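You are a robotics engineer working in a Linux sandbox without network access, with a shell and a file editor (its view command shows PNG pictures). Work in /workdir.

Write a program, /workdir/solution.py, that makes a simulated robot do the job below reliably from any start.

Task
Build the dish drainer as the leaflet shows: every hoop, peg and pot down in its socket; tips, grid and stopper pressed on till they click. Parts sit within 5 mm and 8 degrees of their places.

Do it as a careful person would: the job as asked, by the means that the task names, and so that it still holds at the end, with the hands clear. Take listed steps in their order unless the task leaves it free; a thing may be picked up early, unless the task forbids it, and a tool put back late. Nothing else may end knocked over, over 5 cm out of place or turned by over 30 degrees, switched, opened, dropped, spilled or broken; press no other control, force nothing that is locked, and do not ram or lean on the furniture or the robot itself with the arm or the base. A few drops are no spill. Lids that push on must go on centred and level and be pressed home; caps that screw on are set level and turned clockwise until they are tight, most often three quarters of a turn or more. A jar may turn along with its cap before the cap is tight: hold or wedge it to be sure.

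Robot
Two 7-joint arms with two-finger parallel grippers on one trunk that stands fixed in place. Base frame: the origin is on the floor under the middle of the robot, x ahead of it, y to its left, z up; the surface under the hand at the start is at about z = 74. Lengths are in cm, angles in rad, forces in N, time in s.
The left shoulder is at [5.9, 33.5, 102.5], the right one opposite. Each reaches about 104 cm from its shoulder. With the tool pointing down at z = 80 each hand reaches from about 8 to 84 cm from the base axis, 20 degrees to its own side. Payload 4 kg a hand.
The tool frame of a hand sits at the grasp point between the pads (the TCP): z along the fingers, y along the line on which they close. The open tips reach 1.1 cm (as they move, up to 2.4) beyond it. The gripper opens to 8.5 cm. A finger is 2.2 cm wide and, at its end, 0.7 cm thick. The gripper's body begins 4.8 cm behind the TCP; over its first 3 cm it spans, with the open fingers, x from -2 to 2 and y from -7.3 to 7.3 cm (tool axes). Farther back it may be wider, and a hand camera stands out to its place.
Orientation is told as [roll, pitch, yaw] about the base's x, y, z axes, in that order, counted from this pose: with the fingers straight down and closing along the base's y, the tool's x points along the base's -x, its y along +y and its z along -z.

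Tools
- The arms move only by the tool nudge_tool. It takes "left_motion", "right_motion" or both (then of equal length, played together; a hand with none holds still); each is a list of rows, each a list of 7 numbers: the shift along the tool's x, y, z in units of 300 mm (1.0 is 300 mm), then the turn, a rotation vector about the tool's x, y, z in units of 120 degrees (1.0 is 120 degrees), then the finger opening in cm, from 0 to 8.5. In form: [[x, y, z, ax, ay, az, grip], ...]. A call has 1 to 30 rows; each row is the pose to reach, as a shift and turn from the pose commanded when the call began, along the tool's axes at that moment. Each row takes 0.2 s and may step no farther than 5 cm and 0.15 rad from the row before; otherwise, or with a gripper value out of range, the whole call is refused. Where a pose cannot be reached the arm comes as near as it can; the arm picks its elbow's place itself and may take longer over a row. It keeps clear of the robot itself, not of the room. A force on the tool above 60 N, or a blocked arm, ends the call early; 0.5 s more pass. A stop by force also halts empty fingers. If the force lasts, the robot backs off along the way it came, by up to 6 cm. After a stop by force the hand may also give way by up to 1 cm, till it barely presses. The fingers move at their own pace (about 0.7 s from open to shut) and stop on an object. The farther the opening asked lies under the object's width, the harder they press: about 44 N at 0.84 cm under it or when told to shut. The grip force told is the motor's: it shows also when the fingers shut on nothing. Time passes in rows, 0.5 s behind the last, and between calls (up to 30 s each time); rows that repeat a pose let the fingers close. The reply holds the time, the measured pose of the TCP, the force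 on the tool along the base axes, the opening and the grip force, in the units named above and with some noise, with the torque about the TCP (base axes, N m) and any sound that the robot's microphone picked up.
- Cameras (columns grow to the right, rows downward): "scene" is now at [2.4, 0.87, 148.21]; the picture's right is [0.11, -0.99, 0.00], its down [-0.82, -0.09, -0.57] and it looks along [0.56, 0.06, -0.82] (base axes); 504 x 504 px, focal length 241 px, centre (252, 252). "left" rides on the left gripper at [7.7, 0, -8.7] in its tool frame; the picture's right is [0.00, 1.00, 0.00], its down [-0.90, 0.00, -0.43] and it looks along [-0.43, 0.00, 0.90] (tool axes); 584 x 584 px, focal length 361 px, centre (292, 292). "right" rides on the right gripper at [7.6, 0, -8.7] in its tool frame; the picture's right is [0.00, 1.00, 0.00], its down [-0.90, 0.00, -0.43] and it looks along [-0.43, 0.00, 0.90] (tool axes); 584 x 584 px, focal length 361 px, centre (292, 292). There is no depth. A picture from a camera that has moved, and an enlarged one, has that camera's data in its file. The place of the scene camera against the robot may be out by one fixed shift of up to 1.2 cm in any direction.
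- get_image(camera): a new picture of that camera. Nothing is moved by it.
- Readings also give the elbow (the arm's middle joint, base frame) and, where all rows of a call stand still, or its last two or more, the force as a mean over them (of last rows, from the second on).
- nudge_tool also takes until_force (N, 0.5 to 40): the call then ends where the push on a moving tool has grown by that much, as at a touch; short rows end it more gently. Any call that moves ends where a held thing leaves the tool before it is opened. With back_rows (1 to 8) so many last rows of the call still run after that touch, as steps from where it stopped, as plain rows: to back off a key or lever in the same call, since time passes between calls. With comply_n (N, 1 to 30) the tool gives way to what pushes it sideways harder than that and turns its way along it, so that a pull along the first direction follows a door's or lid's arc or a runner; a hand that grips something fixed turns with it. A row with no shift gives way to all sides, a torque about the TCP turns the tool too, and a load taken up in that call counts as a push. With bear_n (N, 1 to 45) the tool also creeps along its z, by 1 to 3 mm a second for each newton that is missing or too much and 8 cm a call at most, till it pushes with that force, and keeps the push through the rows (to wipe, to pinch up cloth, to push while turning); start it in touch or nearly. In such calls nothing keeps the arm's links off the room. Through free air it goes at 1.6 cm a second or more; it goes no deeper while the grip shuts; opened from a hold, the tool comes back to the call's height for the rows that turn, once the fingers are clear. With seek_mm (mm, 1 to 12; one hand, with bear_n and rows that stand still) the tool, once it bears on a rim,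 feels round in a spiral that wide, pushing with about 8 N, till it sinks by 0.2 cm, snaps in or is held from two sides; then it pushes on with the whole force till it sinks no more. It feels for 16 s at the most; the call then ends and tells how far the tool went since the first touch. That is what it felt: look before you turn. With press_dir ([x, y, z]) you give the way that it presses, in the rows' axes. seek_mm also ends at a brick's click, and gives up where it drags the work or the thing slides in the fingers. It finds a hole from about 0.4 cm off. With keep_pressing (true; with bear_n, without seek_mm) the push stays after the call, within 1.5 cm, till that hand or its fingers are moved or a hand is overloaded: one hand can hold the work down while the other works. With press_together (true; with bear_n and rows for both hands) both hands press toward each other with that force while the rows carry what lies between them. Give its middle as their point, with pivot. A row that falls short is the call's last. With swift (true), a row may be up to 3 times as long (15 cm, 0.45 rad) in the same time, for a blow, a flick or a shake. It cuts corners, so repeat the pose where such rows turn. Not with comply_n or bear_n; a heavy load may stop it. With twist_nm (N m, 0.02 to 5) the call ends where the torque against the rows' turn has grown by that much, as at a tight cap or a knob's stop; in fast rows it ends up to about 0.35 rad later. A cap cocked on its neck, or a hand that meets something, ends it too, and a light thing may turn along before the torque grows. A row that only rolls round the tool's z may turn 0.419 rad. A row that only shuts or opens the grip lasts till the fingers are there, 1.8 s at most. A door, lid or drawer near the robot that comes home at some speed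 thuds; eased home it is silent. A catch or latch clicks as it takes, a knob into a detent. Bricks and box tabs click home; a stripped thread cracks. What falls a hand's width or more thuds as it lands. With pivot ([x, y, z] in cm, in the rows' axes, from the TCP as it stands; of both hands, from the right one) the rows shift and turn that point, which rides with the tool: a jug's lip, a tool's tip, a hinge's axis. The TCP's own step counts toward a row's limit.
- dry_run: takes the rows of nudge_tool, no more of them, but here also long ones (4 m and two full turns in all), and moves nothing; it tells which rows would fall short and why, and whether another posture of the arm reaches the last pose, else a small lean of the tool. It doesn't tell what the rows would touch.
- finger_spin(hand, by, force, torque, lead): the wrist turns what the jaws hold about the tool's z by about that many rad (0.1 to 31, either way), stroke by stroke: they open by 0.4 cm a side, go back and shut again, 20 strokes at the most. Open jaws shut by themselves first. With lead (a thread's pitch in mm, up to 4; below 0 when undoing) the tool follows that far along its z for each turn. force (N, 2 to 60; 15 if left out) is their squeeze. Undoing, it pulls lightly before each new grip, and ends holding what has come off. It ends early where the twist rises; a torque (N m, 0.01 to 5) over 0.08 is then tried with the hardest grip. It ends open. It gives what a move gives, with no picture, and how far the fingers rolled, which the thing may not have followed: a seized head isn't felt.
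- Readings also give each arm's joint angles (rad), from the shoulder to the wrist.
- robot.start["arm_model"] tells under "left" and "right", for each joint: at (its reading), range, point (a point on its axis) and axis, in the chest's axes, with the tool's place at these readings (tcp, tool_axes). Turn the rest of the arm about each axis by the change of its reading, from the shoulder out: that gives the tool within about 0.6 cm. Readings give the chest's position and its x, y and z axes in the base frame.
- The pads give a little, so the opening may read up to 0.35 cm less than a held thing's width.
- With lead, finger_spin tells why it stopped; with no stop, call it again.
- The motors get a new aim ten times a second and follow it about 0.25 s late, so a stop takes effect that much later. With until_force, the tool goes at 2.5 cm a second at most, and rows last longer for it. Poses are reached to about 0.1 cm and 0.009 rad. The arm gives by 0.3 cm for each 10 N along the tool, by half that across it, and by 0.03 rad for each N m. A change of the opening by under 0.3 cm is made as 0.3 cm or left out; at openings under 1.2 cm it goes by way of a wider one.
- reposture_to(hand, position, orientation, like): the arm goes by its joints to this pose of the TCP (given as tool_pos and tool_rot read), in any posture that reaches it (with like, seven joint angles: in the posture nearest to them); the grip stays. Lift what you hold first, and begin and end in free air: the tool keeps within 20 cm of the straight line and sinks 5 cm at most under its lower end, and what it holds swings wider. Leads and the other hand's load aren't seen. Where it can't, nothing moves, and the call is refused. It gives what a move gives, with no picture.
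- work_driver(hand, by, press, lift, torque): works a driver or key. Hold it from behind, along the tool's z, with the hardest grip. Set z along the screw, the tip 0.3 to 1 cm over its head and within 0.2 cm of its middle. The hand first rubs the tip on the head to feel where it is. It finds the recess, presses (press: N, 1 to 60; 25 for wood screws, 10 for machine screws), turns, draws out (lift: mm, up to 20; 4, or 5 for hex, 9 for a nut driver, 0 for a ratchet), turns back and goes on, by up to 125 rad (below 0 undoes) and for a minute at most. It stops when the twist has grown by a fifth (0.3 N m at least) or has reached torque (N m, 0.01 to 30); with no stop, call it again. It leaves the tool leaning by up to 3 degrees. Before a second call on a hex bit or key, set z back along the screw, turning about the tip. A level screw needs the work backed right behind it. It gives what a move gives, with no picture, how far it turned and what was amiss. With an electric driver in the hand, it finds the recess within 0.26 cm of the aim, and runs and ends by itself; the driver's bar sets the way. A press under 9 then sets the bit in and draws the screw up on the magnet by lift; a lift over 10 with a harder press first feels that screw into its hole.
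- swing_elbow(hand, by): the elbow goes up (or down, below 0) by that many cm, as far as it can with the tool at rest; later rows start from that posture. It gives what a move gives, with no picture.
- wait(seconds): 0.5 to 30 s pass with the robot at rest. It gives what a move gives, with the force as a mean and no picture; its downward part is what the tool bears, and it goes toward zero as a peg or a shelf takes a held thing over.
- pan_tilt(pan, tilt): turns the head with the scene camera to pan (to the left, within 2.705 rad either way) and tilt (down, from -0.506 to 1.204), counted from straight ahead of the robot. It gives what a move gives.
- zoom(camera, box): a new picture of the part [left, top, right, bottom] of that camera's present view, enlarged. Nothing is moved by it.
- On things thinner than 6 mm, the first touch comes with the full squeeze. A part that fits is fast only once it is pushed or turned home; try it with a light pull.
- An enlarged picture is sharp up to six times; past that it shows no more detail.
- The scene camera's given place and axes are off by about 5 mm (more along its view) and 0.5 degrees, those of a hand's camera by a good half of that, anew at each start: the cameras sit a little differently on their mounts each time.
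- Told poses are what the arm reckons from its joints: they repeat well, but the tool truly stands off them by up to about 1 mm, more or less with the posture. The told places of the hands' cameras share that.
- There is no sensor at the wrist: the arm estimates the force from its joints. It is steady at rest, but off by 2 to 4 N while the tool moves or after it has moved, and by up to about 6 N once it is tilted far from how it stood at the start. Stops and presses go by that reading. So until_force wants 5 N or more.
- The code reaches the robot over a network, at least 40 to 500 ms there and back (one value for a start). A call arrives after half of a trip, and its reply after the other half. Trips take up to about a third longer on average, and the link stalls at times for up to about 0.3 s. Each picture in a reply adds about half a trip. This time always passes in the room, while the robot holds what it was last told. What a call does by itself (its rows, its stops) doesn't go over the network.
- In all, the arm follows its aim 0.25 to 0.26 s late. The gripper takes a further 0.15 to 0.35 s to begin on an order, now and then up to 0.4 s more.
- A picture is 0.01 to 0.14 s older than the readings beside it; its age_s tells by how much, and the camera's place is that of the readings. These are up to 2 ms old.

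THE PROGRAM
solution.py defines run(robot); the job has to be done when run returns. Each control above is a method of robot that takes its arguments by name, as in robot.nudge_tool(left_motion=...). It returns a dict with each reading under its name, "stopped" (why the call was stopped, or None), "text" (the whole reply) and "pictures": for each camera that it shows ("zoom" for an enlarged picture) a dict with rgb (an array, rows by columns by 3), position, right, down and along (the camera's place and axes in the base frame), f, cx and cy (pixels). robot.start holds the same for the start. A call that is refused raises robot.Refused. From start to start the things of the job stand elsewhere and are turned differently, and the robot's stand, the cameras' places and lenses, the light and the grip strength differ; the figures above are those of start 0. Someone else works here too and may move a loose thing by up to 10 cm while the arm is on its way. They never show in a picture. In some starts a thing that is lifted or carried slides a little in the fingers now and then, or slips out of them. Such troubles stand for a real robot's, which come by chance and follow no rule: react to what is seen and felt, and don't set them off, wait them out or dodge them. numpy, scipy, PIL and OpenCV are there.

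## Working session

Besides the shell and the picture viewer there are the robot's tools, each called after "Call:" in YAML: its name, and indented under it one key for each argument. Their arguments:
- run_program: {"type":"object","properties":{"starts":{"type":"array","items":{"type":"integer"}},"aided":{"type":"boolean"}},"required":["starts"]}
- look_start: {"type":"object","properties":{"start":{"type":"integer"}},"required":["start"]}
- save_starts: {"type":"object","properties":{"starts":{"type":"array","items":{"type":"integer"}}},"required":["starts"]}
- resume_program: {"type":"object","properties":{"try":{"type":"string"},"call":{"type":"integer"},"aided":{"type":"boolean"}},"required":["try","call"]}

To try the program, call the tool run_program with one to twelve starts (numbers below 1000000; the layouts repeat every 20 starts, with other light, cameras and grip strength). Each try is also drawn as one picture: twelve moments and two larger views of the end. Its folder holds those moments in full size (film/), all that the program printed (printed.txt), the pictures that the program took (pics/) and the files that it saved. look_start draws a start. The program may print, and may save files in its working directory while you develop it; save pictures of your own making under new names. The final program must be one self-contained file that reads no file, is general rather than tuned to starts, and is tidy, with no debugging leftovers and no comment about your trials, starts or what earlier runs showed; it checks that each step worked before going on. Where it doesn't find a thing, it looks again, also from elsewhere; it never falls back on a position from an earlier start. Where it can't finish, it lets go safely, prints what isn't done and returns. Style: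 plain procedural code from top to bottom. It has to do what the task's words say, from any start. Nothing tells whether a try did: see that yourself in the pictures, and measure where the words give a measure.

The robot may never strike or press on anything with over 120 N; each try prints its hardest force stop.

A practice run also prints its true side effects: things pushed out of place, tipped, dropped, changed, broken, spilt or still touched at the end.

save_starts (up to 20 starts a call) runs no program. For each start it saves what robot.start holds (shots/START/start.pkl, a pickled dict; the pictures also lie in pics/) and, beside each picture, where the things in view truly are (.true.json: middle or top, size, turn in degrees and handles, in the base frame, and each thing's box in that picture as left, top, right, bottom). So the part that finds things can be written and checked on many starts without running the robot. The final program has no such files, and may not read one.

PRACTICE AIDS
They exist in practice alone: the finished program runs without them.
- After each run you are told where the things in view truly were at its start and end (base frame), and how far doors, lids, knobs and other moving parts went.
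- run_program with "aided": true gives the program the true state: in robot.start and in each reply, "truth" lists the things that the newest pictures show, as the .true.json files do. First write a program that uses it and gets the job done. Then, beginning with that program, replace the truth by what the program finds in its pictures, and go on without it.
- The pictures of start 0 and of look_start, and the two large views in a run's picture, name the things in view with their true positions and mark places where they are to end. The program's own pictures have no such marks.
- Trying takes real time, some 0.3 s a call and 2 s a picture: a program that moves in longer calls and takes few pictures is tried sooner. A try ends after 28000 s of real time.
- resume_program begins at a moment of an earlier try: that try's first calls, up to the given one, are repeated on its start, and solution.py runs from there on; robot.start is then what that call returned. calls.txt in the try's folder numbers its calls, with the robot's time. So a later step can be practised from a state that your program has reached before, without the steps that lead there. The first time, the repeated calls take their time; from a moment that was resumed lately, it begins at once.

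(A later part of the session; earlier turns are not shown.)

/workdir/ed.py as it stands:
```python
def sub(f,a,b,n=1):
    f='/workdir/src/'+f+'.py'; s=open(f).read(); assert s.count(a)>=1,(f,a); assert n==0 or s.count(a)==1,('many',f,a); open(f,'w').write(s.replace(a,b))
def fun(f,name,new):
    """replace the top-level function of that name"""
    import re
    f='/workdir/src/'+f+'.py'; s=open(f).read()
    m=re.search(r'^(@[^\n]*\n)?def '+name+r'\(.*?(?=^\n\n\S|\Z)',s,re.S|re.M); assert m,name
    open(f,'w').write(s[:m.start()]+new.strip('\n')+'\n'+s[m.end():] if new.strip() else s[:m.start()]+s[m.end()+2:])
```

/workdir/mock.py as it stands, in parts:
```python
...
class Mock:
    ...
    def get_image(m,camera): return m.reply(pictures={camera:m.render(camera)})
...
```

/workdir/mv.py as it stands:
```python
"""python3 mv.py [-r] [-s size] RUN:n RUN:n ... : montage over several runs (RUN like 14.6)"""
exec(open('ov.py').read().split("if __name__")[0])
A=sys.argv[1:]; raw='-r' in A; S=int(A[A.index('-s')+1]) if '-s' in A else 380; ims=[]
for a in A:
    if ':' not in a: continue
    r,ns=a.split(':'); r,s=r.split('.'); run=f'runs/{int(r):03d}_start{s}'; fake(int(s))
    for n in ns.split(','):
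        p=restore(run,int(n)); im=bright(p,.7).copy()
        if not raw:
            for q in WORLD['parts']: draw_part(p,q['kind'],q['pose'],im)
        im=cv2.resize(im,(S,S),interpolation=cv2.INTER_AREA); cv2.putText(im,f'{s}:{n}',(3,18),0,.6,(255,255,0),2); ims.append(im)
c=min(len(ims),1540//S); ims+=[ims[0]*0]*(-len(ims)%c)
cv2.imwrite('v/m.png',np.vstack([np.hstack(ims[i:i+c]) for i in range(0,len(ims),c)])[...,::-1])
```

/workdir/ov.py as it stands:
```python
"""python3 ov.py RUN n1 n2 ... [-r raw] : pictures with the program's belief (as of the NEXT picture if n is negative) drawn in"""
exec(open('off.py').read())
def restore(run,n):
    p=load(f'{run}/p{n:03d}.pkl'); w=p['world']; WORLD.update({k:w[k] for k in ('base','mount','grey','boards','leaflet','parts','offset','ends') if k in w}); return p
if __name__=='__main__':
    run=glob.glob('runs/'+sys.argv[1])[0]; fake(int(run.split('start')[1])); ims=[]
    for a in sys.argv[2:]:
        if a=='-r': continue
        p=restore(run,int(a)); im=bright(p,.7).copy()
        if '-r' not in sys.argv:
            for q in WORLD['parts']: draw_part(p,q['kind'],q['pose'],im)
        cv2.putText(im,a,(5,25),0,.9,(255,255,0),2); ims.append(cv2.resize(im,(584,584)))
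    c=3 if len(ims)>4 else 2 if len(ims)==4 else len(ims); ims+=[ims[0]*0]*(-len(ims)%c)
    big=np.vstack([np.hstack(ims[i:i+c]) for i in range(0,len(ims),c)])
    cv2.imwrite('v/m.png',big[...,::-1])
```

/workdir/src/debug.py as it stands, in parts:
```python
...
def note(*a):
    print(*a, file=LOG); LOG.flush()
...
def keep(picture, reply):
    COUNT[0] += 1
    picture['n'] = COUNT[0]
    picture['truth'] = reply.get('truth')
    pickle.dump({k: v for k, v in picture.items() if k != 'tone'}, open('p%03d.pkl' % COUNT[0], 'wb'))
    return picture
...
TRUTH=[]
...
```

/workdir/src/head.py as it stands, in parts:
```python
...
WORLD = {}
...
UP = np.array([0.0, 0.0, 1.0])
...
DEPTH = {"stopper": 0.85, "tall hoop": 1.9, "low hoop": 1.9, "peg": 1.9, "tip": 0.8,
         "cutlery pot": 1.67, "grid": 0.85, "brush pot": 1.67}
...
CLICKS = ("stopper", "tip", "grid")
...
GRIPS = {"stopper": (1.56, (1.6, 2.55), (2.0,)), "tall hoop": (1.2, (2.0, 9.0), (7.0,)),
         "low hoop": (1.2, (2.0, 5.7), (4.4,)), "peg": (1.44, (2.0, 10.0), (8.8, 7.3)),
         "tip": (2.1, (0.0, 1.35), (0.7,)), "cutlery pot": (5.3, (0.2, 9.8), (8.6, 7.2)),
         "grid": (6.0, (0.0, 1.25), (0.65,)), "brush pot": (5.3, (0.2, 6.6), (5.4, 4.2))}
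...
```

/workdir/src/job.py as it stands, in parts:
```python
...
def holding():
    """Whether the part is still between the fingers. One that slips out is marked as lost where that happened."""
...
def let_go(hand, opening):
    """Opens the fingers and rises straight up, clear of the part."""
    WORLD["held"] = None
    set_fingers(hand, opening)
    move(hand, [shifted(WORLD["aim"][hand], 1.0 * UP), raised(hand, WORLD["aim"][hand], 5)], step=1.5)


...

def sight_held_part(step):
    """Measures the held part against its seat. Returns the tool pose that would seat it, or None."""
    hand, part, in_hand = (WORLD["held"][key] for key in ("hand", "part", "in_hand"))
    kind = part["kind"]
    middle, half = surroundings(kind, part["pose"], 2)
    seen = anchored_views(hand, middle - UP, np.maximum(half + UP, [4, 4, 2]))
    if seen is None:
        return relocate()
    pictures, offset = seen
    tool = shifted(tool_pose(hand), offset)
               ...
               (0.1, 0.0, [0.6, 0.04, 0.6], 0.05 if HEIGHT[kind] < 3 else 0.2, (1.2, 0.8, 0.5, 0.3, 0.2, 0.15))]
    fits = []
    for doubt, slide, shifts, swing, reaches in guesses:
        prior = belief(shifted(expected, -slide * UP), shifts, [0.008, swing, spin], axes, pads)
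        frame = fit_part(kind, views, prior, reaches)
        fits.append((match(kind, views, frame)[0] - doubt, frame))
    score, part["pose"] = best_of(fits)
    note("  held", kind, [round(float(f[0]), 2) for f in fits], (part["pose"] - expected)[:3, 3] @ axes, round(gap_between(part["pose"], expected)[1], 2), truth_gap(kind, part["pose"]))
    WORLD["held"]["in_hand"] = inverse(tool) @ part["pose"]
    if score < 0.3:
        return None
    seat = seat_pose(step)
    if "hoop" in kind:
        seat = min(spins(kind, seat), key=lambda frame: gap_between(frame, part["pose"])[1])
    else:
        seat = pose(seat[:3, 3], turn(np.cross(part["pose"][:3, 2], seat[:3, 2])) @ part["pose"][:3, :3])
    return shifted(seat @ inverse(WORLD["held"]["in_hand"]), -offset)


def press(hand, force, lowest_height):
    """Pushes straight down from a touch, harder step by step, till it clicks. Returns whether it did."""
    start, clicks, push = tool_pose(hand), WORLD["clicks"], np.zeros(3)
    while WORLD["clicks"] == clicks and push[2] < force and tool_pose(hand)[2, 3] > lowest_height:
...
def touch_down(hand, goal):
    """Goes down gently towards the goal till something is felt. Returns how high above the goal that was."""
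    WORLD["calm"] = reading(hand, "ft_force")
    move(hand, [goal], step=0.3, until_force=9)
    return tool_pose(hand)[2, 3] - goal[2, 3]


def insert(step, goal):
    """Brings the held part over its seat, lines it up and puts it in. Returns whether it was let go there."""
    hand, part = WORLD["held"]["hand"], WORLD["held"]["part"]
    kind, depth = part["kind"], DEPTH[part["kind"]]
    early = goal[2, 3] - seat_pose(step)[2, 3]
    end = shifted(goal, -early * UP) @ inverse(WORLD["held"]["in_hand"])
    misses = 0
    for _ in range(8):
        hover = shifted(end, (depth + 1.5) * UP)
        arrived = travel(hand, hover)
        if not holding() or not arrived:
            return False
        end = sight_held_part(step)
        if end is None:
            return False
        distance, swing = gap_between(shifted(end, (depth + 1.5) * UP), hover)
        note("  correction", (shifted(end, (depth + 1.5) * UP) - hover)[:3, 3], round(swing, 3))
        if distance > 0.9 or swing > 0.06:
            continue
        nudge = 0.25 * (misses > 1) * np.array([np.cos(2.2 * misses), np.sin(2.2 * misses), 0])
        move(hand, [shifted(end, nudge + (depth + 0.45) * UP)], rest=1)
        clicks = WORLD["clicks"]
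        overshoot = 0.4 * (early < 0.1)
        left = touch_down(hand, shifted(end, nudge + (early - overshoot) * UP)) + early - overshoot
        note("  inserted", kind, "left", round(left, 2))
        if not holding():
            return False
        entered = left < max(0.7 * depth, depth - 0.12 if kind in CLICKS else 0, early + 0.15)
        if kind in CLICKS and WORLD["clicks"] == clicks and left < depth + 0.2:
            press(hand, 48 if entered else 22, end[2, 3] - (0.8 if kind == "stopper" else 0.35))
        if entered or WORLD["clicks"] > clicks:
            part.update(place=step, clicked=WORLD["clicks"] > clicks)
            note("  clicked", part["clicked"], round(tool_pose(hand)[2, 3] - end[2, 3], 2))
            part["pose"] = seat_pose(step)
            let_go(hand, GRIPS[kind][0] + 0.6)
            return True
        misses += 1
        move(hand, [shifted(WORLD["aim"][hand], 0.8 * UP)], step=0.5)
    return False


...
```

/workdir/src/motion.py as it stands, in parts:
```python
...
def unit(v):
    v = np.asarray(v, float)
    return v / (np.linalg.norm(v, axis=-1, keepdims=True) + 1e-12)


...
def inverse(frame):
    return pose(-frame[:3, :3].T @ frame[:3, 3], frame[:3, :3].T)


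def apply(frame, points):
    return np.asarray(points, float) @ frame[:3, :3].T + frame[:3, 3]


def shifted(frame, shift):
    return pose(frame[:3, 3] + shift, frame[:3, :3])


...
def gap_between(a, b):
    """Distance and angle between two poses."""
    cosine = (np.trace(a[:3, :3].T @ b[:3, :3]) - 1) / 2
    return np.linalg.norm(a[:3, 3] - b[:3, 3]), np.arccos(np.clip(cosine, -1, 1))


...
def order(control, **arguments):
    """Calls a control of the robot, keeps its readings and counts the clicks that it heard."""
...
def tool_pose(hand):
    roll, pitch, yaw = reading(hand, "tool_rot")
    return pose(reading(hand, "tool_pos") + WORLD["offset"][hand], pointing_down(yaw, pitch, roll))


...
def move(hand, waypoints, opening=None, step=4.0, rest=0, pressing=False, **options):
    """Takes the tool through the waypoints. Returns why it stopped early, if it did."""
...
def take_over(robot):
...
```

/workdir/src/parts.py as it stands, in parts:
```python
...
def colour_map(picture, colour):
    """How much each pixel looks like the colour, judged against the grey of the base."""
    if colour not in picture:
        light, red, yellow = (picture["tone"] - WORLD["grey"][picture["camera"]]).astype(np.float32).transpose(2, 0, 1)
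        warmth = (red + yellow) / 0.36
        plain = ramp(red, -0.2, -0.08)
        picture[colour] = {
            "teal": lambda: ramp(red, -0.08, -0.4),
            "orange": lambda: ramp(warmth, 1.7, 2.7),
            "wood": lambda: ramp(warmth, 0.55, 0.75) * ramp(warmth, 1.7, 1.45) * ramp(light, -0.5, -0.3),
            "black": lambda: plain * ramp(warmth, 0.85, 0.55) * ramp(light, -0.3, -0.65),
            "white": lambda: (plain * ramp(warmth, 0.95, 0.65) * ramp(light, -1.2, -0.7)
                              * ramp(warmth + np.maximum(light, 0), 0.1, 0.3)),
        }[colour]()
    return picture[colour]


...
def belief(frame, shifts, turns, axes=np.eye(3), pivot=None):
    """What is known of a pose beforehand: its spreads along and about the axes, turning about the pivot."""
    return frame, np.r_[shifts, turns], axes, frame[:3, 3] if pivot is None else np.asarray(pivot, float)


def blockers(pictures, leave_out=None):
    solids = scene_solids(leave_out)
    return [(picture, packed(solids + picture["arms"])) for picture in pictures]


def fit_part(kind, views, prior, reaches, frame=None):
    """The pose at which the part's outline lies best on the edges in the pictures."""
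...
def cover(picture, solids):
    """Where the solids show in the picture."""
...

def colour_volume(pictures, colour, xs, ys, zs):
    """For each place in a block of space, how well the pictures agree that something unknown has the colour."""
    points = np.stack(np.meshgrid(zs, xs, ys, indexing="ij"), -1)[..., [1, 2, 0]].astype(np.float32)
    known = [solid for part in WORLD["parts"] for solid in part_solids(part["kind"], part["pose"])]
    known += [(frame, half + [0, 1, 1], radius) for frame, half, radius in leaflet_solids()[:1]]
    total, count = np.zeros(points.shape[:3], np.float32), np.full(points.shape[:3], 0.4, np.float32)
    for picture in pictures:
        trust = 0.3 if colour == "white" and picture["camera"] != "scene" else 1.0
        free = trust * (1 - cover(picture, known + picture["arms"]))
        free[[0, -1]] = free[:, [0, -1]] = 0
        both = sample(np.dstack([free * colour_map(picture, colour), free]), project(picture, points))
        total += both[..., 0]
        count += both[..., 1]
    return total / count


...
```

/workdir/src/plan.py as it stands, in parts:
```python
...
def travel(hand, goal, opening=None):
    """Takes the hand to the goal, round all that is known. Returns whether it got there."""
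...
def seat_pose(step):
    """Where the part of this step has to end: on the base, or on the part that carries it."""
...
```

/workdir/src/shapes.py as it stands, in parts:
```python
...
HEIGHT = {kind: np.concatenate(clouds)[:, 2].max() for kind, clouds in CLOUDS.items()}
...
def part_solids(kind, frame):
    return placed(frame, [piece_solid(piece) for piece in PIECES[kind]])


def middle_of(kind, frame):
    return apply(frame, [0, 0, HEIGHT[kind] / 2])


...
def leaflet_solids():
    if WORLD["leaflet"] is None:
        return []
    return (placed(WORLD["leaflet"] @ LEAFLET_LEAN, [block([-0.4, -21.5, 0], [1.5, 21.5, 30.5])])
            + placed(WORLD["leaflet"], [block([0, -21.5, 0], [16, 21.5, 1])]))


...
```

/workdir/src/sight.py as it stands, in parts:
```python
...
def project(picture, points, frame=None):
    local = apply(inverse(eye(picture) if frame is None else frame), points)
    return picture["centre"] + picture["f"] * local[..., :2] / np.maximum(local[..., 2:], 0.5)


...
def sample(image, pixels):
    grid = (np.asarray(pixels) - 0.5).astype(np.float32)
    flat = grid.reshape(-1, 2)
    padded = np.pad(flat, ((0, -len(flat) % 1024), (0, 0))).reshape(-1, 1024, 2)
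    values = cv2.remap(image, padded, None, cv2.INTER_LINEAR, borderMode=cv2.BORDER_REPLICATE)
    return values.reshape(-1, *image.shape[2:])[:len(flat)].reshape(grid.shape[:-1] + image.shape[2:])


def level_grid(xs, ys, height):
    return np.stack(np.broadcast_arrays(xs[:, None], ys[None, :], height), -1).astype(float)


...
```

```bash
cd /workdir && wc -l v/t22.txt; grep -c "NOWAY\|LONG" v/t22.txt; grep "NOWAY\|LONG" v/t22.txt; pgrep -af t22
```

```text
164 v/t22.txt
30
0 ('tall hoop', 0) floor 0.8 tilt 90 [54. 33.] NOWAY 4s
0 ('tall hoop', 1) floor 0.8 tilt 90 [59. 49.] NOWAY 5s
1 ('tall hoop', 1) floor 0.8 tilt 90 [43. 30.] NOWAY 5s
2 ('stopper', 0) floor 0.8 tilt 180 [ 45. -34.] NOWAY 0s
2 ('low hoop', 1) floor 0.0 tilt 90 [31. 19.] d7 d3 d3 d3 d3 d3 d3 LONG 16s
2 ('low hoop', 2) floor 0.0 tilt 90 [34. 19.] d6 d3 d3 d3 d3 d3 d3 LONG 14s
2 ('tip', 2) floor 0.7 tilt 180 [32. -3.] NOWAY 18s
3 ('tip', 2) floor 0.7 tilt 180 [49. -2.] NOWAY 21s
4 ('tall hoop', 2) floor 0.8 tilt 90 [28. 32.] NOWAY 6s
4 ('low hoop', 0) floor 0.8 tilt 90 [30. 35.] NOWAY 3s
5 ('tall hoop', 2) floor 0.8 tilt 90 [62. 43.] NOWAY 20s
7 ('low hoop', 2) floor 0.8 tilt 90 [60. 29.] d4 d3 d3 d3 d3 d3 d3 LONG 50s
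8 ('tall hoop', 0) floor 0.8 tilt 90 [43. 32.] NOWAY 6s
8 ('tall hoop', 2) floor 0.8 tilt 90 [52. 30.] NOWAY 8s
9 ('low hoop', 0) floor 0.8 tilt 90 [48. 39.] NOWAY 2s
10 ('tall hoop', 0) floor 0.8 tilt 90 [62. 22.] NOWAY 5s
10 ('low hoop', 0) floor 0.8 tilt 90 [58. 21.] NOWAY 5s
10 ('low hoop', 1) floor 0.7 tilt 90 [55. -3.] NOWAY 4s
11 ('stopper', 0) floor 0.8 tilt 180 [ 47. -18.] NOWAY 0s
12 ('tall hoop', 1) floor 0.8 tilt 90 [43. 28.] NOWAY 6s
12 ('tall hoop', 2) floor 0.8 tilt 90 [43. 35.] NOWAY 7s
14 ('low hoop', 1) floor 0.8 tilt 90 [54. 37.] NOWAY 3s
15 ('tall hoop', 2) floor 0.8 tilt 90 [40. 34.] NOWAY 1s
15 ('grid', 0) floor 0.7 tilt 0 [45.  6.] NOWAY 30s
16 ('tall hoop', 0) floor 0.8 tilt 90 [77. 31.] NOWAY 3s
16 ('low hoop', 1) floor 0.7 tilt 90 [59. 11.] NOWAY 4s
17 ('low hoop', 2) floor 0.7 tilt 90 [50.  9.] NOWAY 5s
18 ('stopper', 0) floor 0.0 tilt 180 [ 77. -45.] NOWAY 0s
19 ('low hoop', 0) floor 0.8 tilt 90 [53. 30.] NOWAY 1s
19 ('tip', 0) floor 0.7 tilt 90 [44.  1.] NOWAY 3s
```

```bash
cd /workdir && cat lg.sh; ./lg.sh 017_start18 "== .'tip', 1. 0" 75 | cut -c1-230
```

```text
#!/bin/bash
# lg.sh RUN 'from-regex' NLINES [extra-exclude]
awk -v p="$2" '$0~p{f=1} f' runs/$1/log.txt | grep -vE "^ \.|anchor${4:+|$4}" | awk '/^PIC/{printf "[%s%s]",$2,substr($3,1,1);next}{print}' | sed 's/  */ /g; s/array//g; s/np.float64//g' | head -$3 | cut -c1-170
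== ('tip', 1) 0 535.0
[100r][101r][102s]examined tip [0.99, 1.03] [ 41.25 -20.05 74.94] 0 T [-0.05 0.05 0.04] tilt 0/0
way ('right', False, 2.7, 'lean', ([20., 20.]), 'to', 0)
[103r]before grasp tip [-0.01 0. 0. ] 0.95 0.77 T [-0.06 0.05 0.05] tilt 0/0
[104s][105r] carrier [0.88 1.7 ] T [-0.02 0.05 -0. ] tilt 1/0
 held tip [0.89, 0.87, 0.81] [-0.01 0.08 -0.14] 0.07 T [ 0.14 -0.07 -0.04] tilt 1/0
 correction [-0.11 -0.02 0.19] 0.006
 inserted tip left 0.69
[106s][107r] carrier [0.9 1.69] T [ 0.01 0.05 -0. ] tilt 0/0
 held tip [0.82, 0.78, 0.77] [ 0.23 0.01 -0.04] 0.02 T [ 0.29 -0.06 -0.14] tilt 1/25
 correction [-0.1 0.02 0.05] 0.018
 inserted tip left 0.4
 clicked False 0.16
== ('tip', 1) 1 607.9
[108s][109r]checked ('tip', 1) 0.92 2.0 rise 0.26 T [ 0.2 0.07 -0.11] tilt 2/15
 pressed tip False 0.05
== ('tip', 1) 2 635.3
[110s][111r]checked ('tip', 1) 0.85 1.48 rise 0.2 T [0. 0.17 0.04] tilt 2/14
 pressed tip False 0.03
== ('tip', 1) 3 654.7
[112s][113r]checked ('tip', 1) 0.9 1.56 rise 0.22 T [0.05 0.04 0.16] tilt 3/11
== ('tip', 2) 0 654.7
[114r][115r][116s]examined tip [0.66, 0.83] [ 41.42 -35.88 75.31] 40 T [-0.08 0.02 0.01] tilt 40/35
way ('right', False, 4.1, 'lean', ([10., 40.]), 'to', 0)
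[117r]before grasp tip [-0.01 -0.02 -0. ] 0.88 1.0 T [-0.09 0.01 0. ] tilt 40/35
[118s][119r] carrier [0.89 1.03] T [-0.03 0.05 -0. ] tilt 0/0
 held tip [0.79, 0.76, 0.7] [ 0.01 0.05 -0.09] 0.03 T [ 0.08 -0.05 0.02] tilt 0/5
 correction [-0.08 -0.05 0.15] 0.007
 inserted tip left 0.55
 clicked True 0.03
== ('tip', 2) 1 702.9
[120s][121r]checked ('tip', 2) 0.9 1.44 rise 0.04 T [-0. 0.05 0.08] tilt 1/2
== ('cutlery pot', 0) 0 702.9
[122r][123r][124s]examined cutlery pot [0.9, 0.91] [ 60.59 -37.23 79.69] 0 T [-0.01 0.07 -0.01] tilt 0/0
way ('right', False, 0.6, 'lean', ([10., 10.]), 'to', 0)
[125r]before grasp cutlery pot [ 0. -0.03 -0. ] 0.86 1.0 T [ 0. 0.02 -0.01] tilt 0/0
[126s][127r] held cutlery pot [0.9, 0.85, 0.79] [-0.19 -0.01 0.01] 0.02 T [ 0.05 0.01 -0.03] tilt 0/0
 correction [-0.01 -0.13 -0.01] 0.004
 inserted cutlery pot left -0.01
 clicked False -0.01
== ('cutlery pot', 0) 1 739.6
[128s][129r]checked ('cutlery pot', 0) 0.95 1.21 rise -0.03 T [-0.05 0.02 -0.03] tilt 0/0
== ('grid', 0) 0 739.6
[130r][131r][132s]examined grid [0.88, 0.88] [ 48.44 -39.05 75.39] 0 T [-0.06 -0.05 -0.01] tilt 0/0
way ('right', False, 1.8, 'lean', ([10., 10.]), 'to', 0)
[133r]before grasp grid [ 0.02 0.04 -0.01] 0.88 1.0 T [-0.04 -0.01 -0.02] tilt 0/0
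[134s][135r] carrier [0.92 0.45] T [-0.05 0.02 -0. ] tilt 0/0
 held grid [0.9, 0.86, 0.8] [-0.11 -0.02 -0.16] 0.02 T [ 0.03 0.05 -0.06] tilt 1/1
 correction [-0.05 -0.03 0.18] 0.02
 inserted grid left 0.03
 clicked True -0.07
== ('grid', 0) 1 778.7
[136s][137r]checked ('grid', 0) 0.86 1.77 rise -0.02 T [-0.02 0.02 -0.05] tilt 2/0
== ('brush pot', 0) 0 778.7
[138r][139r][140s]examined brush pot [1.01, 1.0] [ 72.17 -24.34 78.07] 0 T [-0.03 0.06 -0.03] tilt 0/0
way ('right', False, 0.9, 'lean', ([20., 20.]), 'to', 0)
[141r]before grasp brush pot [-0.01 -0.05 -0.01] 0.98 1.0 T [-0.04 0.01 -0.04] tilt 0/0
[142s][143r] held brush pot [0.9, 0.85, 0.8] [-0.11 -0.07 0. ] 0.01 T [ 0.06 -0.05 -0.12] tilt 0/0
 correction [-0.08 -0.08 -0. ] 0.003
 inserted brush pot left -0.05
 clicked False -0.05
== ('brush pot', 0) 1 816.4
[144s][145r]checked ('brush pot', 0) 0.94 1.25 rise -0.05 T [ 0.02 0.05 -0.05] tilt 0/0
[146s] final ('stopper', 0) 0.81 0.52
 final ('tall hoop', 0) 0.87 0.86
 final ('tall hoop', 1) 0.87 0.87
 final ('tall hoop', 2) 0.84 0.86
 final ('low hoop', 0) 0.89 0.86
 final ('low hoop', 1) 0.88 0.87
 final ('low hoop', 2) 0.88 0.93
 final ('peg', 0) 0.88 0.57
 final ('peg', 1) 0.88 0.62
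 final ('peg', 2) 0.88 0.6
 final ('tip', 0) 0.9 1.0
 final ('tip', 1) 0.91 1.0
```

```bash
cd /workdir && grep -H "LOST" runs/01[0-7]_start*/log.txt | cut -c1-120; ls -d runs/01[0-7]_start* | tr '\n' ' '
```

```text
runs/014_start0/log.txt:LOST cutlery pot [ 57.   -38.95  83.31]
runs/014_start17/log.txt:LOST low hoop [55.9  34.79 91.92]
runs/014_start17/log.txt:LOST low hoop [44.13 57.94 77.62]
runs/014_start3/log.txt:LOST tall hoop [60.5  -1.46 96.08]
runs/014_start5/log.txt:LOST tip [ 53.25 -55.14  77.81]
runs/014_start5/log.txt:LOST grid [ 56.09 -37.42  77.02]
runs/017_start3/log.txt:LOST cutlery pot [ 56.08 -30.08  82.72]
runs/010_start4 runs/011_start8 runs/012_start0 runs/012_start1 runs/012_start2 runs/012_start8 runs/013_start8 runs/014_start0 runs/014_start1 runs/014_start14 runs/014_start17 runs/014_start18 runs/014_start2 runs/014_start3 runs/014_start5 runs/014_start6 runs/014_start9 runs/015_start3 runs/015_start5 runs/016_start5 runs/017_start0 runs/017_start10 runs/017_start11 runs/017_start12 runs/017_start13 runs/017_start14 runs/017_start16 runs/017_start18 runs/017_start2 runs/017_start3 runs/017_start6 runs/017_start7 
```

```bash
cd /workdir && awk '/== ..tip., 1. 0/{f=1} f' runs/017_start18/log.txt | awk '/PIC 104/{f=1} f' | grep "^ \.\|PIC\|inserted\|anchor" | sed 's/  */ /g; s/ q \[[^]]*\]//' | head -42 | cut -c1-190; python3 mv.py -s 400 17.18:104,105,106,107,108,109
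```

```text
PIC 104 scene
PIC 105 right
 anchor 0.24 2 0.19 0 [0. 0.] [59.41 3.97]
 . 564.5 r [67.63 0.29 89.21] e [-0.05 -0.03 -0. ] [3. 0. 0.] F [-1.4, 0.8, 2.4] op 2.08 
 . 566.8 r [67.91 0.43 88.65] e [0.23 0.11 1.09] [ 7. -16. -3.] F [-1.1, -1.5, 2.5] op 2.08 {'until_force': 9} row 6 (right hand): the force on the tool changed by as much as 
 inserted tip left 0.69
 . 568.1 r [68.04 0.49 88.63] e [0.13 0.06 0.34] [-0. -4. -1.] F [-1.4, -1.6, 6.6] op 2.08 
 . 569.7 r [67.95 0.38 88.61] e [0.17 0.04 0.68] [ 1. -8. 0.] F [-0.3, -1.3, 7.1] op 2.08 
 . 571.0 r [68. 0.47 88.59] e [0.25 0.11 1.02] [ 4. -12. -0.] F [-0.3, 2.0, 12.4] op 2.08 
 . 572.4 r [67.93 0.54 88.39] e [0.25 0.2 1.18] [ 5. -16. 1.] F [-0.1, -0.4, 14.7] op 2.08 
 . 573.7 r [68.01 0.41 88.35] e [0.34 0.2 1.5 ] [ 6. -22. 1.] F [-2.0, -2.4, 17.4] op 2.08 
 . 575.0 r [67.95 0.41 88.11] e [0.38 0.22 1.62] [ 5. -21. -2.] F [0.6, -2.6, 18.3] op 2.08 
 . 576.4 r [67.96 0.44 88.08] e [0.41 0.27 1.95] [ 9. -23. 0.] F [1.2, -2.1, 24.3] op 2.08 
 . 577.8 r [67.93 0.45 88.08] e [0.4 0.32 2.31] [ 11. -28. 0.] F [0.7, -2.0, 27.5] op 2.08 
 . 579.5 r [67.95 0.47 88.14] e [0.02 0.02 0.06] [-1. 0. -0.] F [-2.1, -2.1, 3.1] op 2.08 
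 . 580.8 r [67.99 0.43 88.85] e [ 0.06 -0.02 -0.03] [-1. 0. -0.] F [-2.1, -1.6, 0.7] op 2.08 
 . 582.4 r [67.73 0.35 90.23] e [ 0.05 0.03 -0.03] [-1. -1. -1.] F [-1.3, -1.8, 3.4] op 2.08 
PIC 106 scene
PIC 107 right
 anchor 0.25 2 0.17 0 [0. 0.] [59.41 3.97]
 . 584.4 r [67.59 0.36 89.3 ] e [0.01 0.01 0.04] [ 2. -1. 1.] F [-1.0, -2.5, 1.3] op 2.08 
 . 586.6 r [67.56 0.4 88.41] e [-0.02 0.05 0.8 ] [ 4. -2. -0.] F [-1.8, -2.1, 1.2] op 2.08 {'until_force': 9} row 6 (right hand): the force on the tool changed by as much as 
 inserted tip left 0.4
 . 588.2 r [67.69 0.39 88.38] e [ 0.13 -0.01 0.33] [-4. -1. -1.] F [-2.2, -0.5, 4.1] op 2.08 
 . 589.5 r [67.53 0.48 88.38] e [0.12 0.04 0.69] [-5. -4. -1.] F [-1.2, -2.0, 8.2] op 2.08 
 . 590.9 r [67.6 0.46 88.34] e [0.16 0.1 1.01] [-2. -8. -0.] F [-0.1, -3.1, 11.7] op 2.08 
 . 592.2 r [67.7 0.5 88.3] e [0.29 0.21 1.33] [ 1. -13. 1.] F [-2.0, -2.4, 15.5] op 2.08 
 . 593.8 r [67.57 0.31 88.18] e [0.31 0.12 1.57] [ 3. -13. -1.] F [-0.9, -0.5, 18.7] op 2.08 
 . 595.1 r [67.64 0.57 88.12] e [0.39 0.26 1.87] [ 2. -18. -1.] F [-3.2, -0.6, 22.2] op 2.08 
 . 596.6 r [67.55 0.49 88.11] e [0.41 0.33 2.22] [ 8. -22. 0.] F [-0.5, -0.8, 24.9] op 2.08 
 . 597.9 r [67.64 0.42 88.11] e [0.48 0.33 2.58] [ 9. -26. -1.] F [-1.6, -0.1, 28.3] op 2.08 
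 . 599.3 r [67.72 0.52 88.09] e [0.65 0.42 2.92] [ 9. -30. -0.] F [-2.3, -1.8, 32.4] op 2.08 
 . 600.8 r [67.54 0.46 88.06] e [0.64 0.47 3.25] [ 12. -36. -1.] F [-1.4, -1.0, 34.5] op 2.08 
 . 602.1 r [67.59 0.47 88.05] e [0.68 0.52 3.6 ] [ 13. -41. 1.] F [-0.4, -1.3, 38.7] op 2.08 
 . 604.0 r [67.66 0.49 88.15] e [0.77 0.59 4.06] [ 15. -37. 1.] F [-2.3, -0.8, 4.5] op 2.08 row 3 (right hand): the arm was blocked; the commanded pose is n 
 . 604.9 r [67.68 0.49 88.17] e [0.02 0. 0.02] [ 1. -1. 0.] F [-3.7, -0.4, 4.5] op 2.08 
 . 606.2 r [67.67 0.47 87.98] e [ 0.01 -0.02 -0.17] [ 1. -1. 0.] F [-1.4, -1.6, 1.0] op 2.76 
 . 607.9 r [67.67 0.49 93.06] e [ 0.01 0.01 -0.05] [ 0. -1. 0.] F [-1.0, -0.3, -0.6] op 2.76 
PIC 108 scene
PIC 109 right
 anchor 0.23 2 0.17 0 [0. 0.] [59.41 3.97]
 . 611.5 r [67.62 0.18 91.73] e [ 0.03 -0.06 -0.09] [ 0. -4. -3.] F [-2.2, -1.4, 0.7] op 0.0 
```

View /workdir/v/m.png

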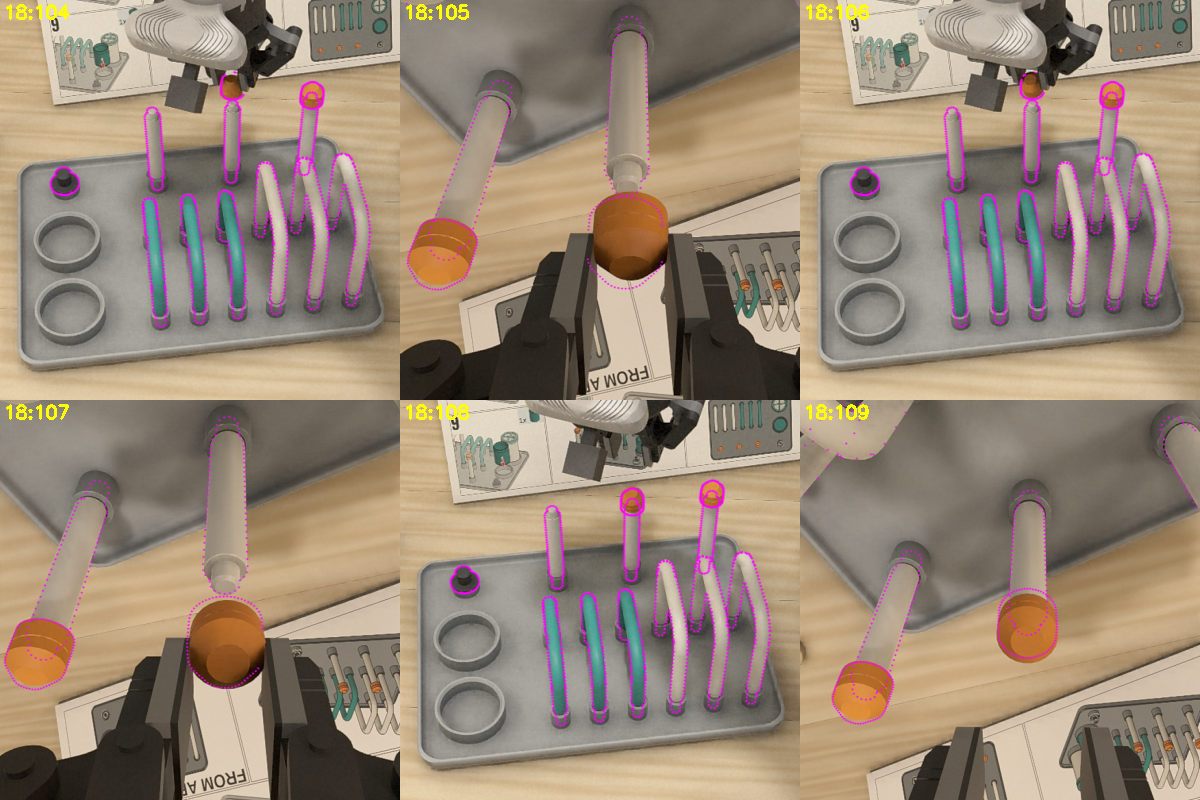

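```bash
cd /workdir && grep -n " 56[2-6]\.[0-9] s" runs/017_start18/calls.txt; cat build.sh; cat > e6.py <<'EOF'

def run(robot):
    take_over(robot); hand='right'; WORLD['opening'][hand]=0.0
    home=tool_pose(hand)
    def tips():
        r=robot.get_image(camera='right'); return [(t['name'],t['centre'],t['tilt']) for t in r['truth'] if t['name'] in ('peg tip','glass peg') and abs(t['centre'][1]-.3)<1.5 or 'base' in t['name']]
    note('home',home[:3,3],tips())
    for off,force in (((0,0),10),((.25,0),10),((.25,-.35),10),((.6,0),10),((.2,.3),10),((-.1,0),35)):
        move(hand,[shifted(home,[*off,0])],rest=1)
        move(hand,[shifted(home,[*off,-1.5])],step=0.3,until_force=6); t0=WORLD['reading']['time_s']; a=tool_pose(hand)
        r=order('nudge_tool',right_motion=[[0,0,0,0,0,0,0.0]]*2,bear_n=force,seek_mm=5,press_dir=(-WORLD['aim'][hand][2,:3]).tolist())
        note(off,'touch',a[:3,3],'end',tool_pose(hand)[:3,3],r['right_ft_force'],round(r['time_s']-t0,1),r['stopped'],[l for l in r['text'].split('\n') if not l.startswith(('left_','right_','chest','head','time','stop'))])
        note('   ',tips())
        if force>20: break
        WORLD['aim'][hand]=tool_pose(hand); move(hand,[shifted(tool_pose(hand),UP)],step=.5,rest=1,pressing=True); note('   up',(tool_pose(hand)-WORLD['aim'][hand])[:3,3]); WORLD['aim'][hand]=tool_pose(hand)
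EOF
./build.sh e6.py
```

```text
349:349 562.5 s nudge_tool
350:350 562.7 s zoom
351:351 563.1 s zoom
352:352 564.5 s nudge_tool
353:353 566.8 s nudge_tool
#!/bin/bash
# usage: build.sh [extra files...]  (debug build)
cd /workdir
cat src/head.py src/debug.py src/motion.py src/shapes.py src/sight.py src/parts.py src/plan.py src/job.py "$@" > solution.py
python3 -c "import ast;ast.parse(open('solution.py').read())" && wc -l solution.py
2081 solution.py
```

Call:
resume_program:
  try: "017_start18"
  call: 352
  aided: true

```text
start 18: the program ran to its end; ended at 697 s after 30 calls; force stops 0; side effects: drainer tip0 is still touched; picture: runs/018_start18/film.png
truly, at the start (base frame, cm): drainer base middle [59.4, 3.9, 75.3], turned 100.0 degrees; tall hoop middle [52.0, 45.7, 80.6], turned -92.0 degrees; tall hoop middle [67.0, 45.2, 80.6], turned -92.0 degrees; tall hoop middle [51.8, 38.2, 80.6], turned -92.0 degrees; low hoop middle [66.8, 37.7, 78.9], turned -92.0 degrees; low hoop middle [51.6, 30.7, 78.9], turned -92.0 degrees; low hoop middle [66.6, 30.2, 78.9], turned -92.0 degrees; glass peg middle [47.0, -29.5, 80.2], turned -90.0 degrees; glass peg middle [53.2, -29.5, 80.2], turned -90.0 degrees; glass peg middle [59.4, -29.5, 80.2], turned -90.0 degrees; cutlery pot middle [60.6, -37.3, 79.7], turned 171.0 degrees; brush pot middle [72.2, -24.4, 78.1], turned -90.0 degrees; peg tip middle [41.3, -20.1, 74.9], turned 53.0 degrees; peg tip middle [41.5, -35.9, 75.3], turned 17.0 degrees; peg tip middle [53.1, -26.1, 75.7], turned 165.0 degrees; cutlery grid middle [48.5, -39.0, 75.4], turned 34.0 degrees
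truly, at the end (base frame, cm): drainer base middle [59.4, 3.9, 75.3], turned 100.0 degrees; tall hoop middle [57.2, -6.9, 80.5], turned -81.0 degrees; tall hoop middle [56.6, -3.5, 80.5], turned -80.0 degrees; tall hoop middle [57.8, -10.4, 80.5], turned -80.0 degrees; low hoop middle [54.9, 6.9, 78.8], turned -80.0 degrees; low hoop middle [56.1, 0.0, 78.8], turned -80.0 degrees; low hoop middle [55.5, 3.4, 78.8], turned -80.0 degrees; glass peg middle [66.7, 7.7, 80.1], turned -104.0 degrees; glass peg middle [67.7, 0.4, 80.1], turned -71.0 degrees; glass peg middle [69.1, -7.1, 80.1], turned -90.0 degrees; cutlery pot middle [60.6, -37.3, 79.7], turned 171.0 degrees; brush pot middle [72.2, -24.4, 78.1], turned -90.0 degrees; peg tip middle [67.1, 0.7, 86.3], turned -147.0 degrees; peg tip middle [41.5, -35.9, 75.3], turned 17.0 degrees; peg tip middle [69.1, -7.1, 85.6], turned 140.0 degrees; cutlery grid middle [48.5, -39.0, 75.4], turned 34.0 degrees
```

```bash
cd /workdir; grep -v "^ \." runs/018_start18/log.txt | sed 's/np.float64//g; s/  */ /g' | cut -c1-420
```

```text
home [67.62 0.38 89.29] [('drainer base', [59.4, 3.9, 75.3], 0), ('glass peg', [67.9, 0.3, 80.1], 0), ('peg tip', [67.6, 0.4, 86.9], 0)]
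(0, 0) touch [67.74 0.47 88.7 ] end [67.35 0.13 88.47] [0.1, -1.4, 10.1] 17.4 None ["right joints allow a turn about the tool's z of: [5.76, -1.222]", 'the right tool went since the first touch: [-0.43, -0.33, -0.13]']
 [('drainer base', [59.4, 3.9, 75.3], 0), ('glass peg', [67.7, 0.2, 80.1], 3), ('peg tip', [67.4, 0.1, 86.1], 4)]
 up [-0.11 -0.06 -0.74]
(0.25, 0) touch [67.87 0.45 88.74] end [67.45 0.74 88.75] [-1.7, -1.1, 8.6] 17.3 None ["right joints allow a turn about the tool's z of: [5.76, -1.222]", 'the right tool went since the first touch: [-0.48, 0.26, -0.02]']
 [('drainer base', [59.4, 3.9, 75.3], 0), ('glass peg', [67.6, 0.4, 80.1], 5), ('peg tip', [67.5, 0.7, 86.4], 3)]
 up [-0.12 -0.07 -0.72]
(0.25, -0.35) touch [67.91 0.13 88.57] end [68.19 0.55 88.48] [-1.6, -1.6, 10.0] 17.3 None ["right joints allow a turn about the tool's z of: [5.76, -1.222]", 'the right tool went since the first touch: [0.19, 0.48, -0.08]']
 [('drainer base', [59.4, 3.9, 75.3], 0), ('glass peg', [68.1, 0.4, 80.1], 2), ('peg tip', [68.2, 0.6, 86.1], 3)]
 up [-0.09 -0.06 -0.69]
(0.6, 0) touch [68.26 0.36 88.76] end [68.53 0.81 88.76] [-3.1, -0.7, 10.0] 17.3 None ["right joints allow a turn about the tool's z of: [5.585, -1.222]", 'the right tool went since the first touch: [0.23, 0.46, -0.01]']
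 [('drainer base', [59.4, 3.9, 75.3], 0), ('glass peg', [68.1, 0.5, 80.1], 3), ('peg tip', [68.6, 0.8, 86.4], 2)]
 up [-0.11 -0.06 -0.81]
(0.2, 0.3) touch [67.93 0.7 88.75] end [67.55 1.03 88.69] [-1.3, -1.4, 9.6] 17.3 None ["right joints allow a turn about the tool's z of: [5.76, -1.222]", 'the right tool went since the first touch: [-0.44, 0.26, -0.02]']
 [('drainer base', [59.4, 3.9, 75.3], 0), ('glass peg', [67.8, 0.4, 80.1], 2), ('peg tip', [67.6, 1.0, 86.4], 2)]
 up [-0.12 -0.05 -0.76]
(-0.1, 0) touch [67.57 0.43 88.71] end [67.04 0.7 88.69] [-2.8, -3.3, 10.1] 17.3 None ["right joints allow a turn about the tool's z of: [5.76, -1.222]", 'the right tool went since the first touch: [-0.45, 0.24, -0.02]']
 [('drainer base', [59.4, 3.9, 75.3], 0), ('glass peg', [67.7, 0.4, 80.1], 3), ('peg tip', [67.1, 0.7, 86.3], 3)]
```

```bash
cd /workdir
python3 - <<'EOF'
from ed import *
fun('parts','colour_volume','''def colour_volume(pictures, colour, xs, ys, zs):
    """For each place in a block of space, how well the pictures agree that something unknown has the colour."""
    known = [solid for part in WORLD["parts"] for solid in part_solids(part["kind"], part["pose"])]
    known += [(frame, half + [0, 1, 1], radius) for frame, half, radius in leaflet_solids()[:1]]
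    sums = np.full((len(zs), len(xs), len(ys), 2), [0, 0.4], np.float32)
    for picture in pictures:
        trust = 0.3 if colour == "white" and picture["camera"] != "scene" else 1.0
        free = trust * (1 - cover(picture, known + picture["arms"]))
        free[[0, -1]] = free[:, [0, -1]] = 0
        votes = np.dstack([free * colour_map(picture, colour), free])
        for layer, z in zip(sums, zs):
            layer += sample(votes, project(picture, level_grid(xs, ys, z)))
    return sums[..., 0] / sums[..., 1]
''')
sub('parts','''    if colour not in picture:
        light, red, yellow''','''    if picture.get("colour") != colour:
        light, red, yellow''')
sub('parts','''        picture[colour] = {
            "teal"''','''        picture["colour"], picture["likeness"] = colour, {
            "teal"''')
sub('parts','''    return picture[colour]
''','''    return picture["likeness"]
''')
sub('debug',"if k != 'tone'","if k not in ('tone', 'likeness', 'colour')")

sub('job','''def sight_held_part(step):
    """Measures the held part against its seat. Returns the tool pose that would seat it, or None."""''','''def as_shown(part, picture, lean):
    """The part's pose, moved level till it agrees with this one picture."""
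    kind, frame = part["kind"], part["pose"]
    prior = belief(frame, [0.5, 0.5, 0.003], [lean, lean, 0.003], pivot=apply(frame, [0, 0, HEIGHT[kind]]))
    return fit_part(kind, blockers([picture], part), prior, (0.4, 0.25, 0.15, 0.15))


def sight_held_part(step, touch):
    """Measures the held part against its seat. Returns the tool pose that would seat it, or None.

    The touch is the tool's height at which a tip was felt to rest on top of its peg, if that is known."""''')
sub('job','''    WORLD["held"]["in_hand"] = inverse(tool) @ part["pose"]
    if score < 0.3:
        return None
    seat = seat_pose(step)
''','''    seat = seat_pose(step)
    if touch is not None:
        before = part["pose"][:3, 3] - seat[:3, 3]
        part["pose"][2, 3] = seat[2, 3] + DEPTH[kind] + tool[2, 3] - touch
        part["pose"] = as_shown(part, pictures[0], 0.003)
        seat[:2, 3] = apply(as_shown(carrier, pictures[0], 0.02), [0, 0, HEIGHT["peg"] - DEPTH[kind]])[:2]
        note("  as shown", part["pose"][:3, 3] - seat[:3, 3] - before, "T", relative_truth(part, carrier, part["pose"][:3, 3] - seat[:3, 3]))
    WORLD["held"]["in_hand"] = inverse(tool) @ part["pose"]
    if score < 0.3:
        return None
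''')
sub('job','''    move(hand, [goal], step=0.3, until_force=9)
    return tool_pose(hand)[2, 3] - goal[2, 3]
''','''    move(hand, [goal], step=0.12, until_force=7.5)
    return tool_pose(hand)[2, 3] - goal[2, 3]


def feel_peg(hand, end):
    """Rests the held tip's rim on its peg, well off centre. Returns the tool's height there, or None."""
    aside = shifted(end, 0.65 * unit(end[:3, 1] * [1, 1, 0]) + DEPTH["tip"] * UP)
    move(hand, [shifted(aside, 0.6 * UP)], rest=1)
    miss = touch_down(hand, shifted(aside, -0.6 * UP)) - 0.6
    note("  felt", round(miss, 2))
    move(hand, [shifted(WORLD["aim"][hand], 0.8 * UP)], step=0.5)
    return aside[2, 3] + miss if abs(miss) < 0.4 else None
''')
fun('job','insert','''def insert(step, goal):
    """Brings the held part over its seat, lines it up and puts it in. Returns whether it was let go there."""
    hand, part = WORLD["held"]["hand"], WORLD["held"]["part"]
    kind, depth = part["kind"], DEPTH[part["kind"]]
    early = goal[2, 3] - seat_pose(step)[2, 3]
    end = shifted(goal, -early * UP) @ inverse(WORLD["held"]["in_hand"])
    clearing = (depth + 1.5) * UP - 1.5 * (kind == "tip") * unit(end[:3, 0] * [1, 1, 0])
    misses, touch = 0, None
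    for _ in range(10):
        hover = shifted(end, clearing)
        arrived = travel(hand, hover)
        if not holding() or not arrived:
            return False
        end = sight_held_part(step, touch)
        if end is None:
            return False
        distance, swing = gap_between(shifted(end, clearing), hover)
        note("  correction", (shifted(end, clearing) - hover)[:3, 3], round(swing, 3))
        if distance > 0.9 or swing > 0.06:
            touch = None
            continue
        if kind == "tip" and touch is None:
            touch = feel_peg(hand, end)
            continue
        nudge = 0.2 * (misses > 1) * np.array([np.cos(2.2 * misses), np.sin(2.2 * misses), 0])
        move(hand, [shifted(end, nudge + (depth + 0.45) * UP)], rest=1)
        clicks = WORLD["clicks"]
        overshoot = 0.4 * (early < 0.1)
        left = touch_down(hand, shifted(end, nudge + (early - overshoot) * UP)) + early - overshoot
        note("  inserted", kind, "left", round(left, 2))
        if not holding():
            return False
        entered = left < max(0.7 * depth, depth - 0.11 if kind in CLICKS else 0, early + 0.15)
        if kind in CLICKS and WORLD["clicks"] == clicks and (entered or kind != "tip" and left < depth + 0.2):
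            press(hand, 48 if entered else 22, end[2, 3] - (0.8 if kind == "stopper" else 0.35))
        if entered or WORLD["clicks"] > clicks:
            part.update(place=step, clicked=WORLD["clicks"] > clicks)
            note("  clicked", part["clicked"], round(tool_pose(hand)[2, 3] - end[2, 3], 2))
            part["pose"] = seat_pose(step)
            let_go(hand, GRIPS[kind][0] + 0.6)
            return True
        misses += 1
        if left > depth + 0.15 or misses % 3 == 0:
            touch = None
        move(hand, [shifted(WORLD["aim"][hand], 0.8 * UP)], step=0.5)
    return False
''')
open('src/debug.py','a').write('''def relative_truth(part, carrier, estimate):
    near = lambda name, p: min([t for t in TRUTH if t['name'] == name] or [dict(centre=[0, 0, 0], tilt=-1)], key=lambda t: np.linalg.norm(t['centre'] - middle_of(p['kind'], p['pose'])))
    a, b = near('peg tip', part), near('glass peg', carrier)
    return estimate - (np.array(a['centre']) - b['centre'] - [0, 0, 5.54]), a['tilt'], b['tilt']
''')
EOF
grep -n "picture\[\"clear\"\]" src/*.py | wc -l; ./lg.sh 017_start18 "== .'stopper', 0. 0" 24
```

```text
3
== ('stopper', 0) 0 89.3
[27r][28r][29s]examined stopper [0.78, 0.78] [ 71.67 -43.99 75.2 ] 113 
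way ('right', True, 7.8, 'lean', ([13., 47.]), 'to', 53)
[30r]before grasp stopper [-0.05 0.01 -0. ] 0.51 1.0 
missed stopper -0.012463461480834326 3.81
== ('stopper', 0) 1 132.9
[31r] elbow right [-1.45 -9.83 1.87] [-0.57 -5.33 0.55] 1.7 [ 0.01 -0.01 -0.02] 
[32r][33s]examined stopper [0.76, 0.76] [ 71.66 -43.75 75.21] 113 
way ('right', True, 7.9, 'lean', ([13., 32.]), 'to', 68)
[34r]before grasp stopper [ 0.05 0.03 -0.01] 0.87 1.0 
missed stopper -0.007547014276198638 3.81
== ('stopper', 0) 2 158.7
[35r][36r][37s]examined stopper [0.37, 0.69, 0.4, 0.7, 0.39] [ 73.06 -43.43 75.2 ] 113 
way ('right', True, 5.9, 'lean', ([33., 70.]), 'to', 10)
[38r]before grasp stopper [-0.06 0.04 0.01] 0.42 1.0 
== ('stopper', 0) 3 192.8
 elbow right [ 8.89 -23.53 11.7 ] [ 1.45 -5.84 0.53] 2.6 [-0.01 -0.01 0. ] 
[39r] elbow right [ -9.24 -10.13 2.89] [-3.45 -4.53 0.48] 2.6 [-0.01 -0.01 0. ] 
[40r][41s]examined stopper [0.95, 0.62] [ 50.02 -53.57 75.34] 0 
way ('right', False, 1.8, 'lean', ([20., 20.]), 'to', 0)
[42r]before grasp stopper [ 0.03 -0.01 -0.01] 0.97 1.0 
 elbow right [-2.5 -9.97 1.78] [-0.99 -4.98 0.39] 2.2 [ 0.01 -0.02 0.01] 
[43s][44r] held stopper [0.91, 0.88, 0.81] [-0.15 -0.03 -0.02] 0.0 
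 correction [-0.08 -0.12 0.02] 0.004
```

```bash
cd /workdir && awk '/== ..stopper., 0. 0/{f=1} f' runs/017_start18/log.txt | awk '/PIC 30/{f=1} f' | head -9 | sed 's/  */ /g; s/ q \[[^]]*\]//' | cut -c1-170; python3 mv.py -s 400 17.18:27,28,30,34,35,38
```

```text
PIC 30 right
before grasp stopper [-0.05 0.01 -0. ] 0.51 1.0 
 . 124.9 r [ 71.95 -45.69 80.17] e [-0.04 0.06 0.05] [ 1. -4. 1.] F [1.6, -2.5, 0.5] op 3.84 
 . 127.2 r [ 71.99 -45.74 77.02] e [-0. 0.01 -0.01] [ 1. -4. 1.] F [-1.5, -2.0, 1.2] op 3.84 {'until_force': 9} 
 . 129.2 r [ 72.18 -45.88 77.74] e [ 0.19 -0.14 0.71] [ 1. -4. 1.] F [-1.1, -2.1, 8.9] op 0.0 
 . 131.3 r [ 72.19 -45.89 77.69] e [ 0.01 -0.01 -0.05] [0. 0. 0.] F [-1.2, -0.7, 0.0] op 3.81 
 . 132.9 r [ 72.02 -45.78 82.06] e [-0.16 0.1 -0.67] [ 0. 9. -1.] F [-1.8, -0.4, 0.0] op 3.81 
missed stopper -0.012463461480834326 3.81
== ('stopper', 0) 1 132.9
```

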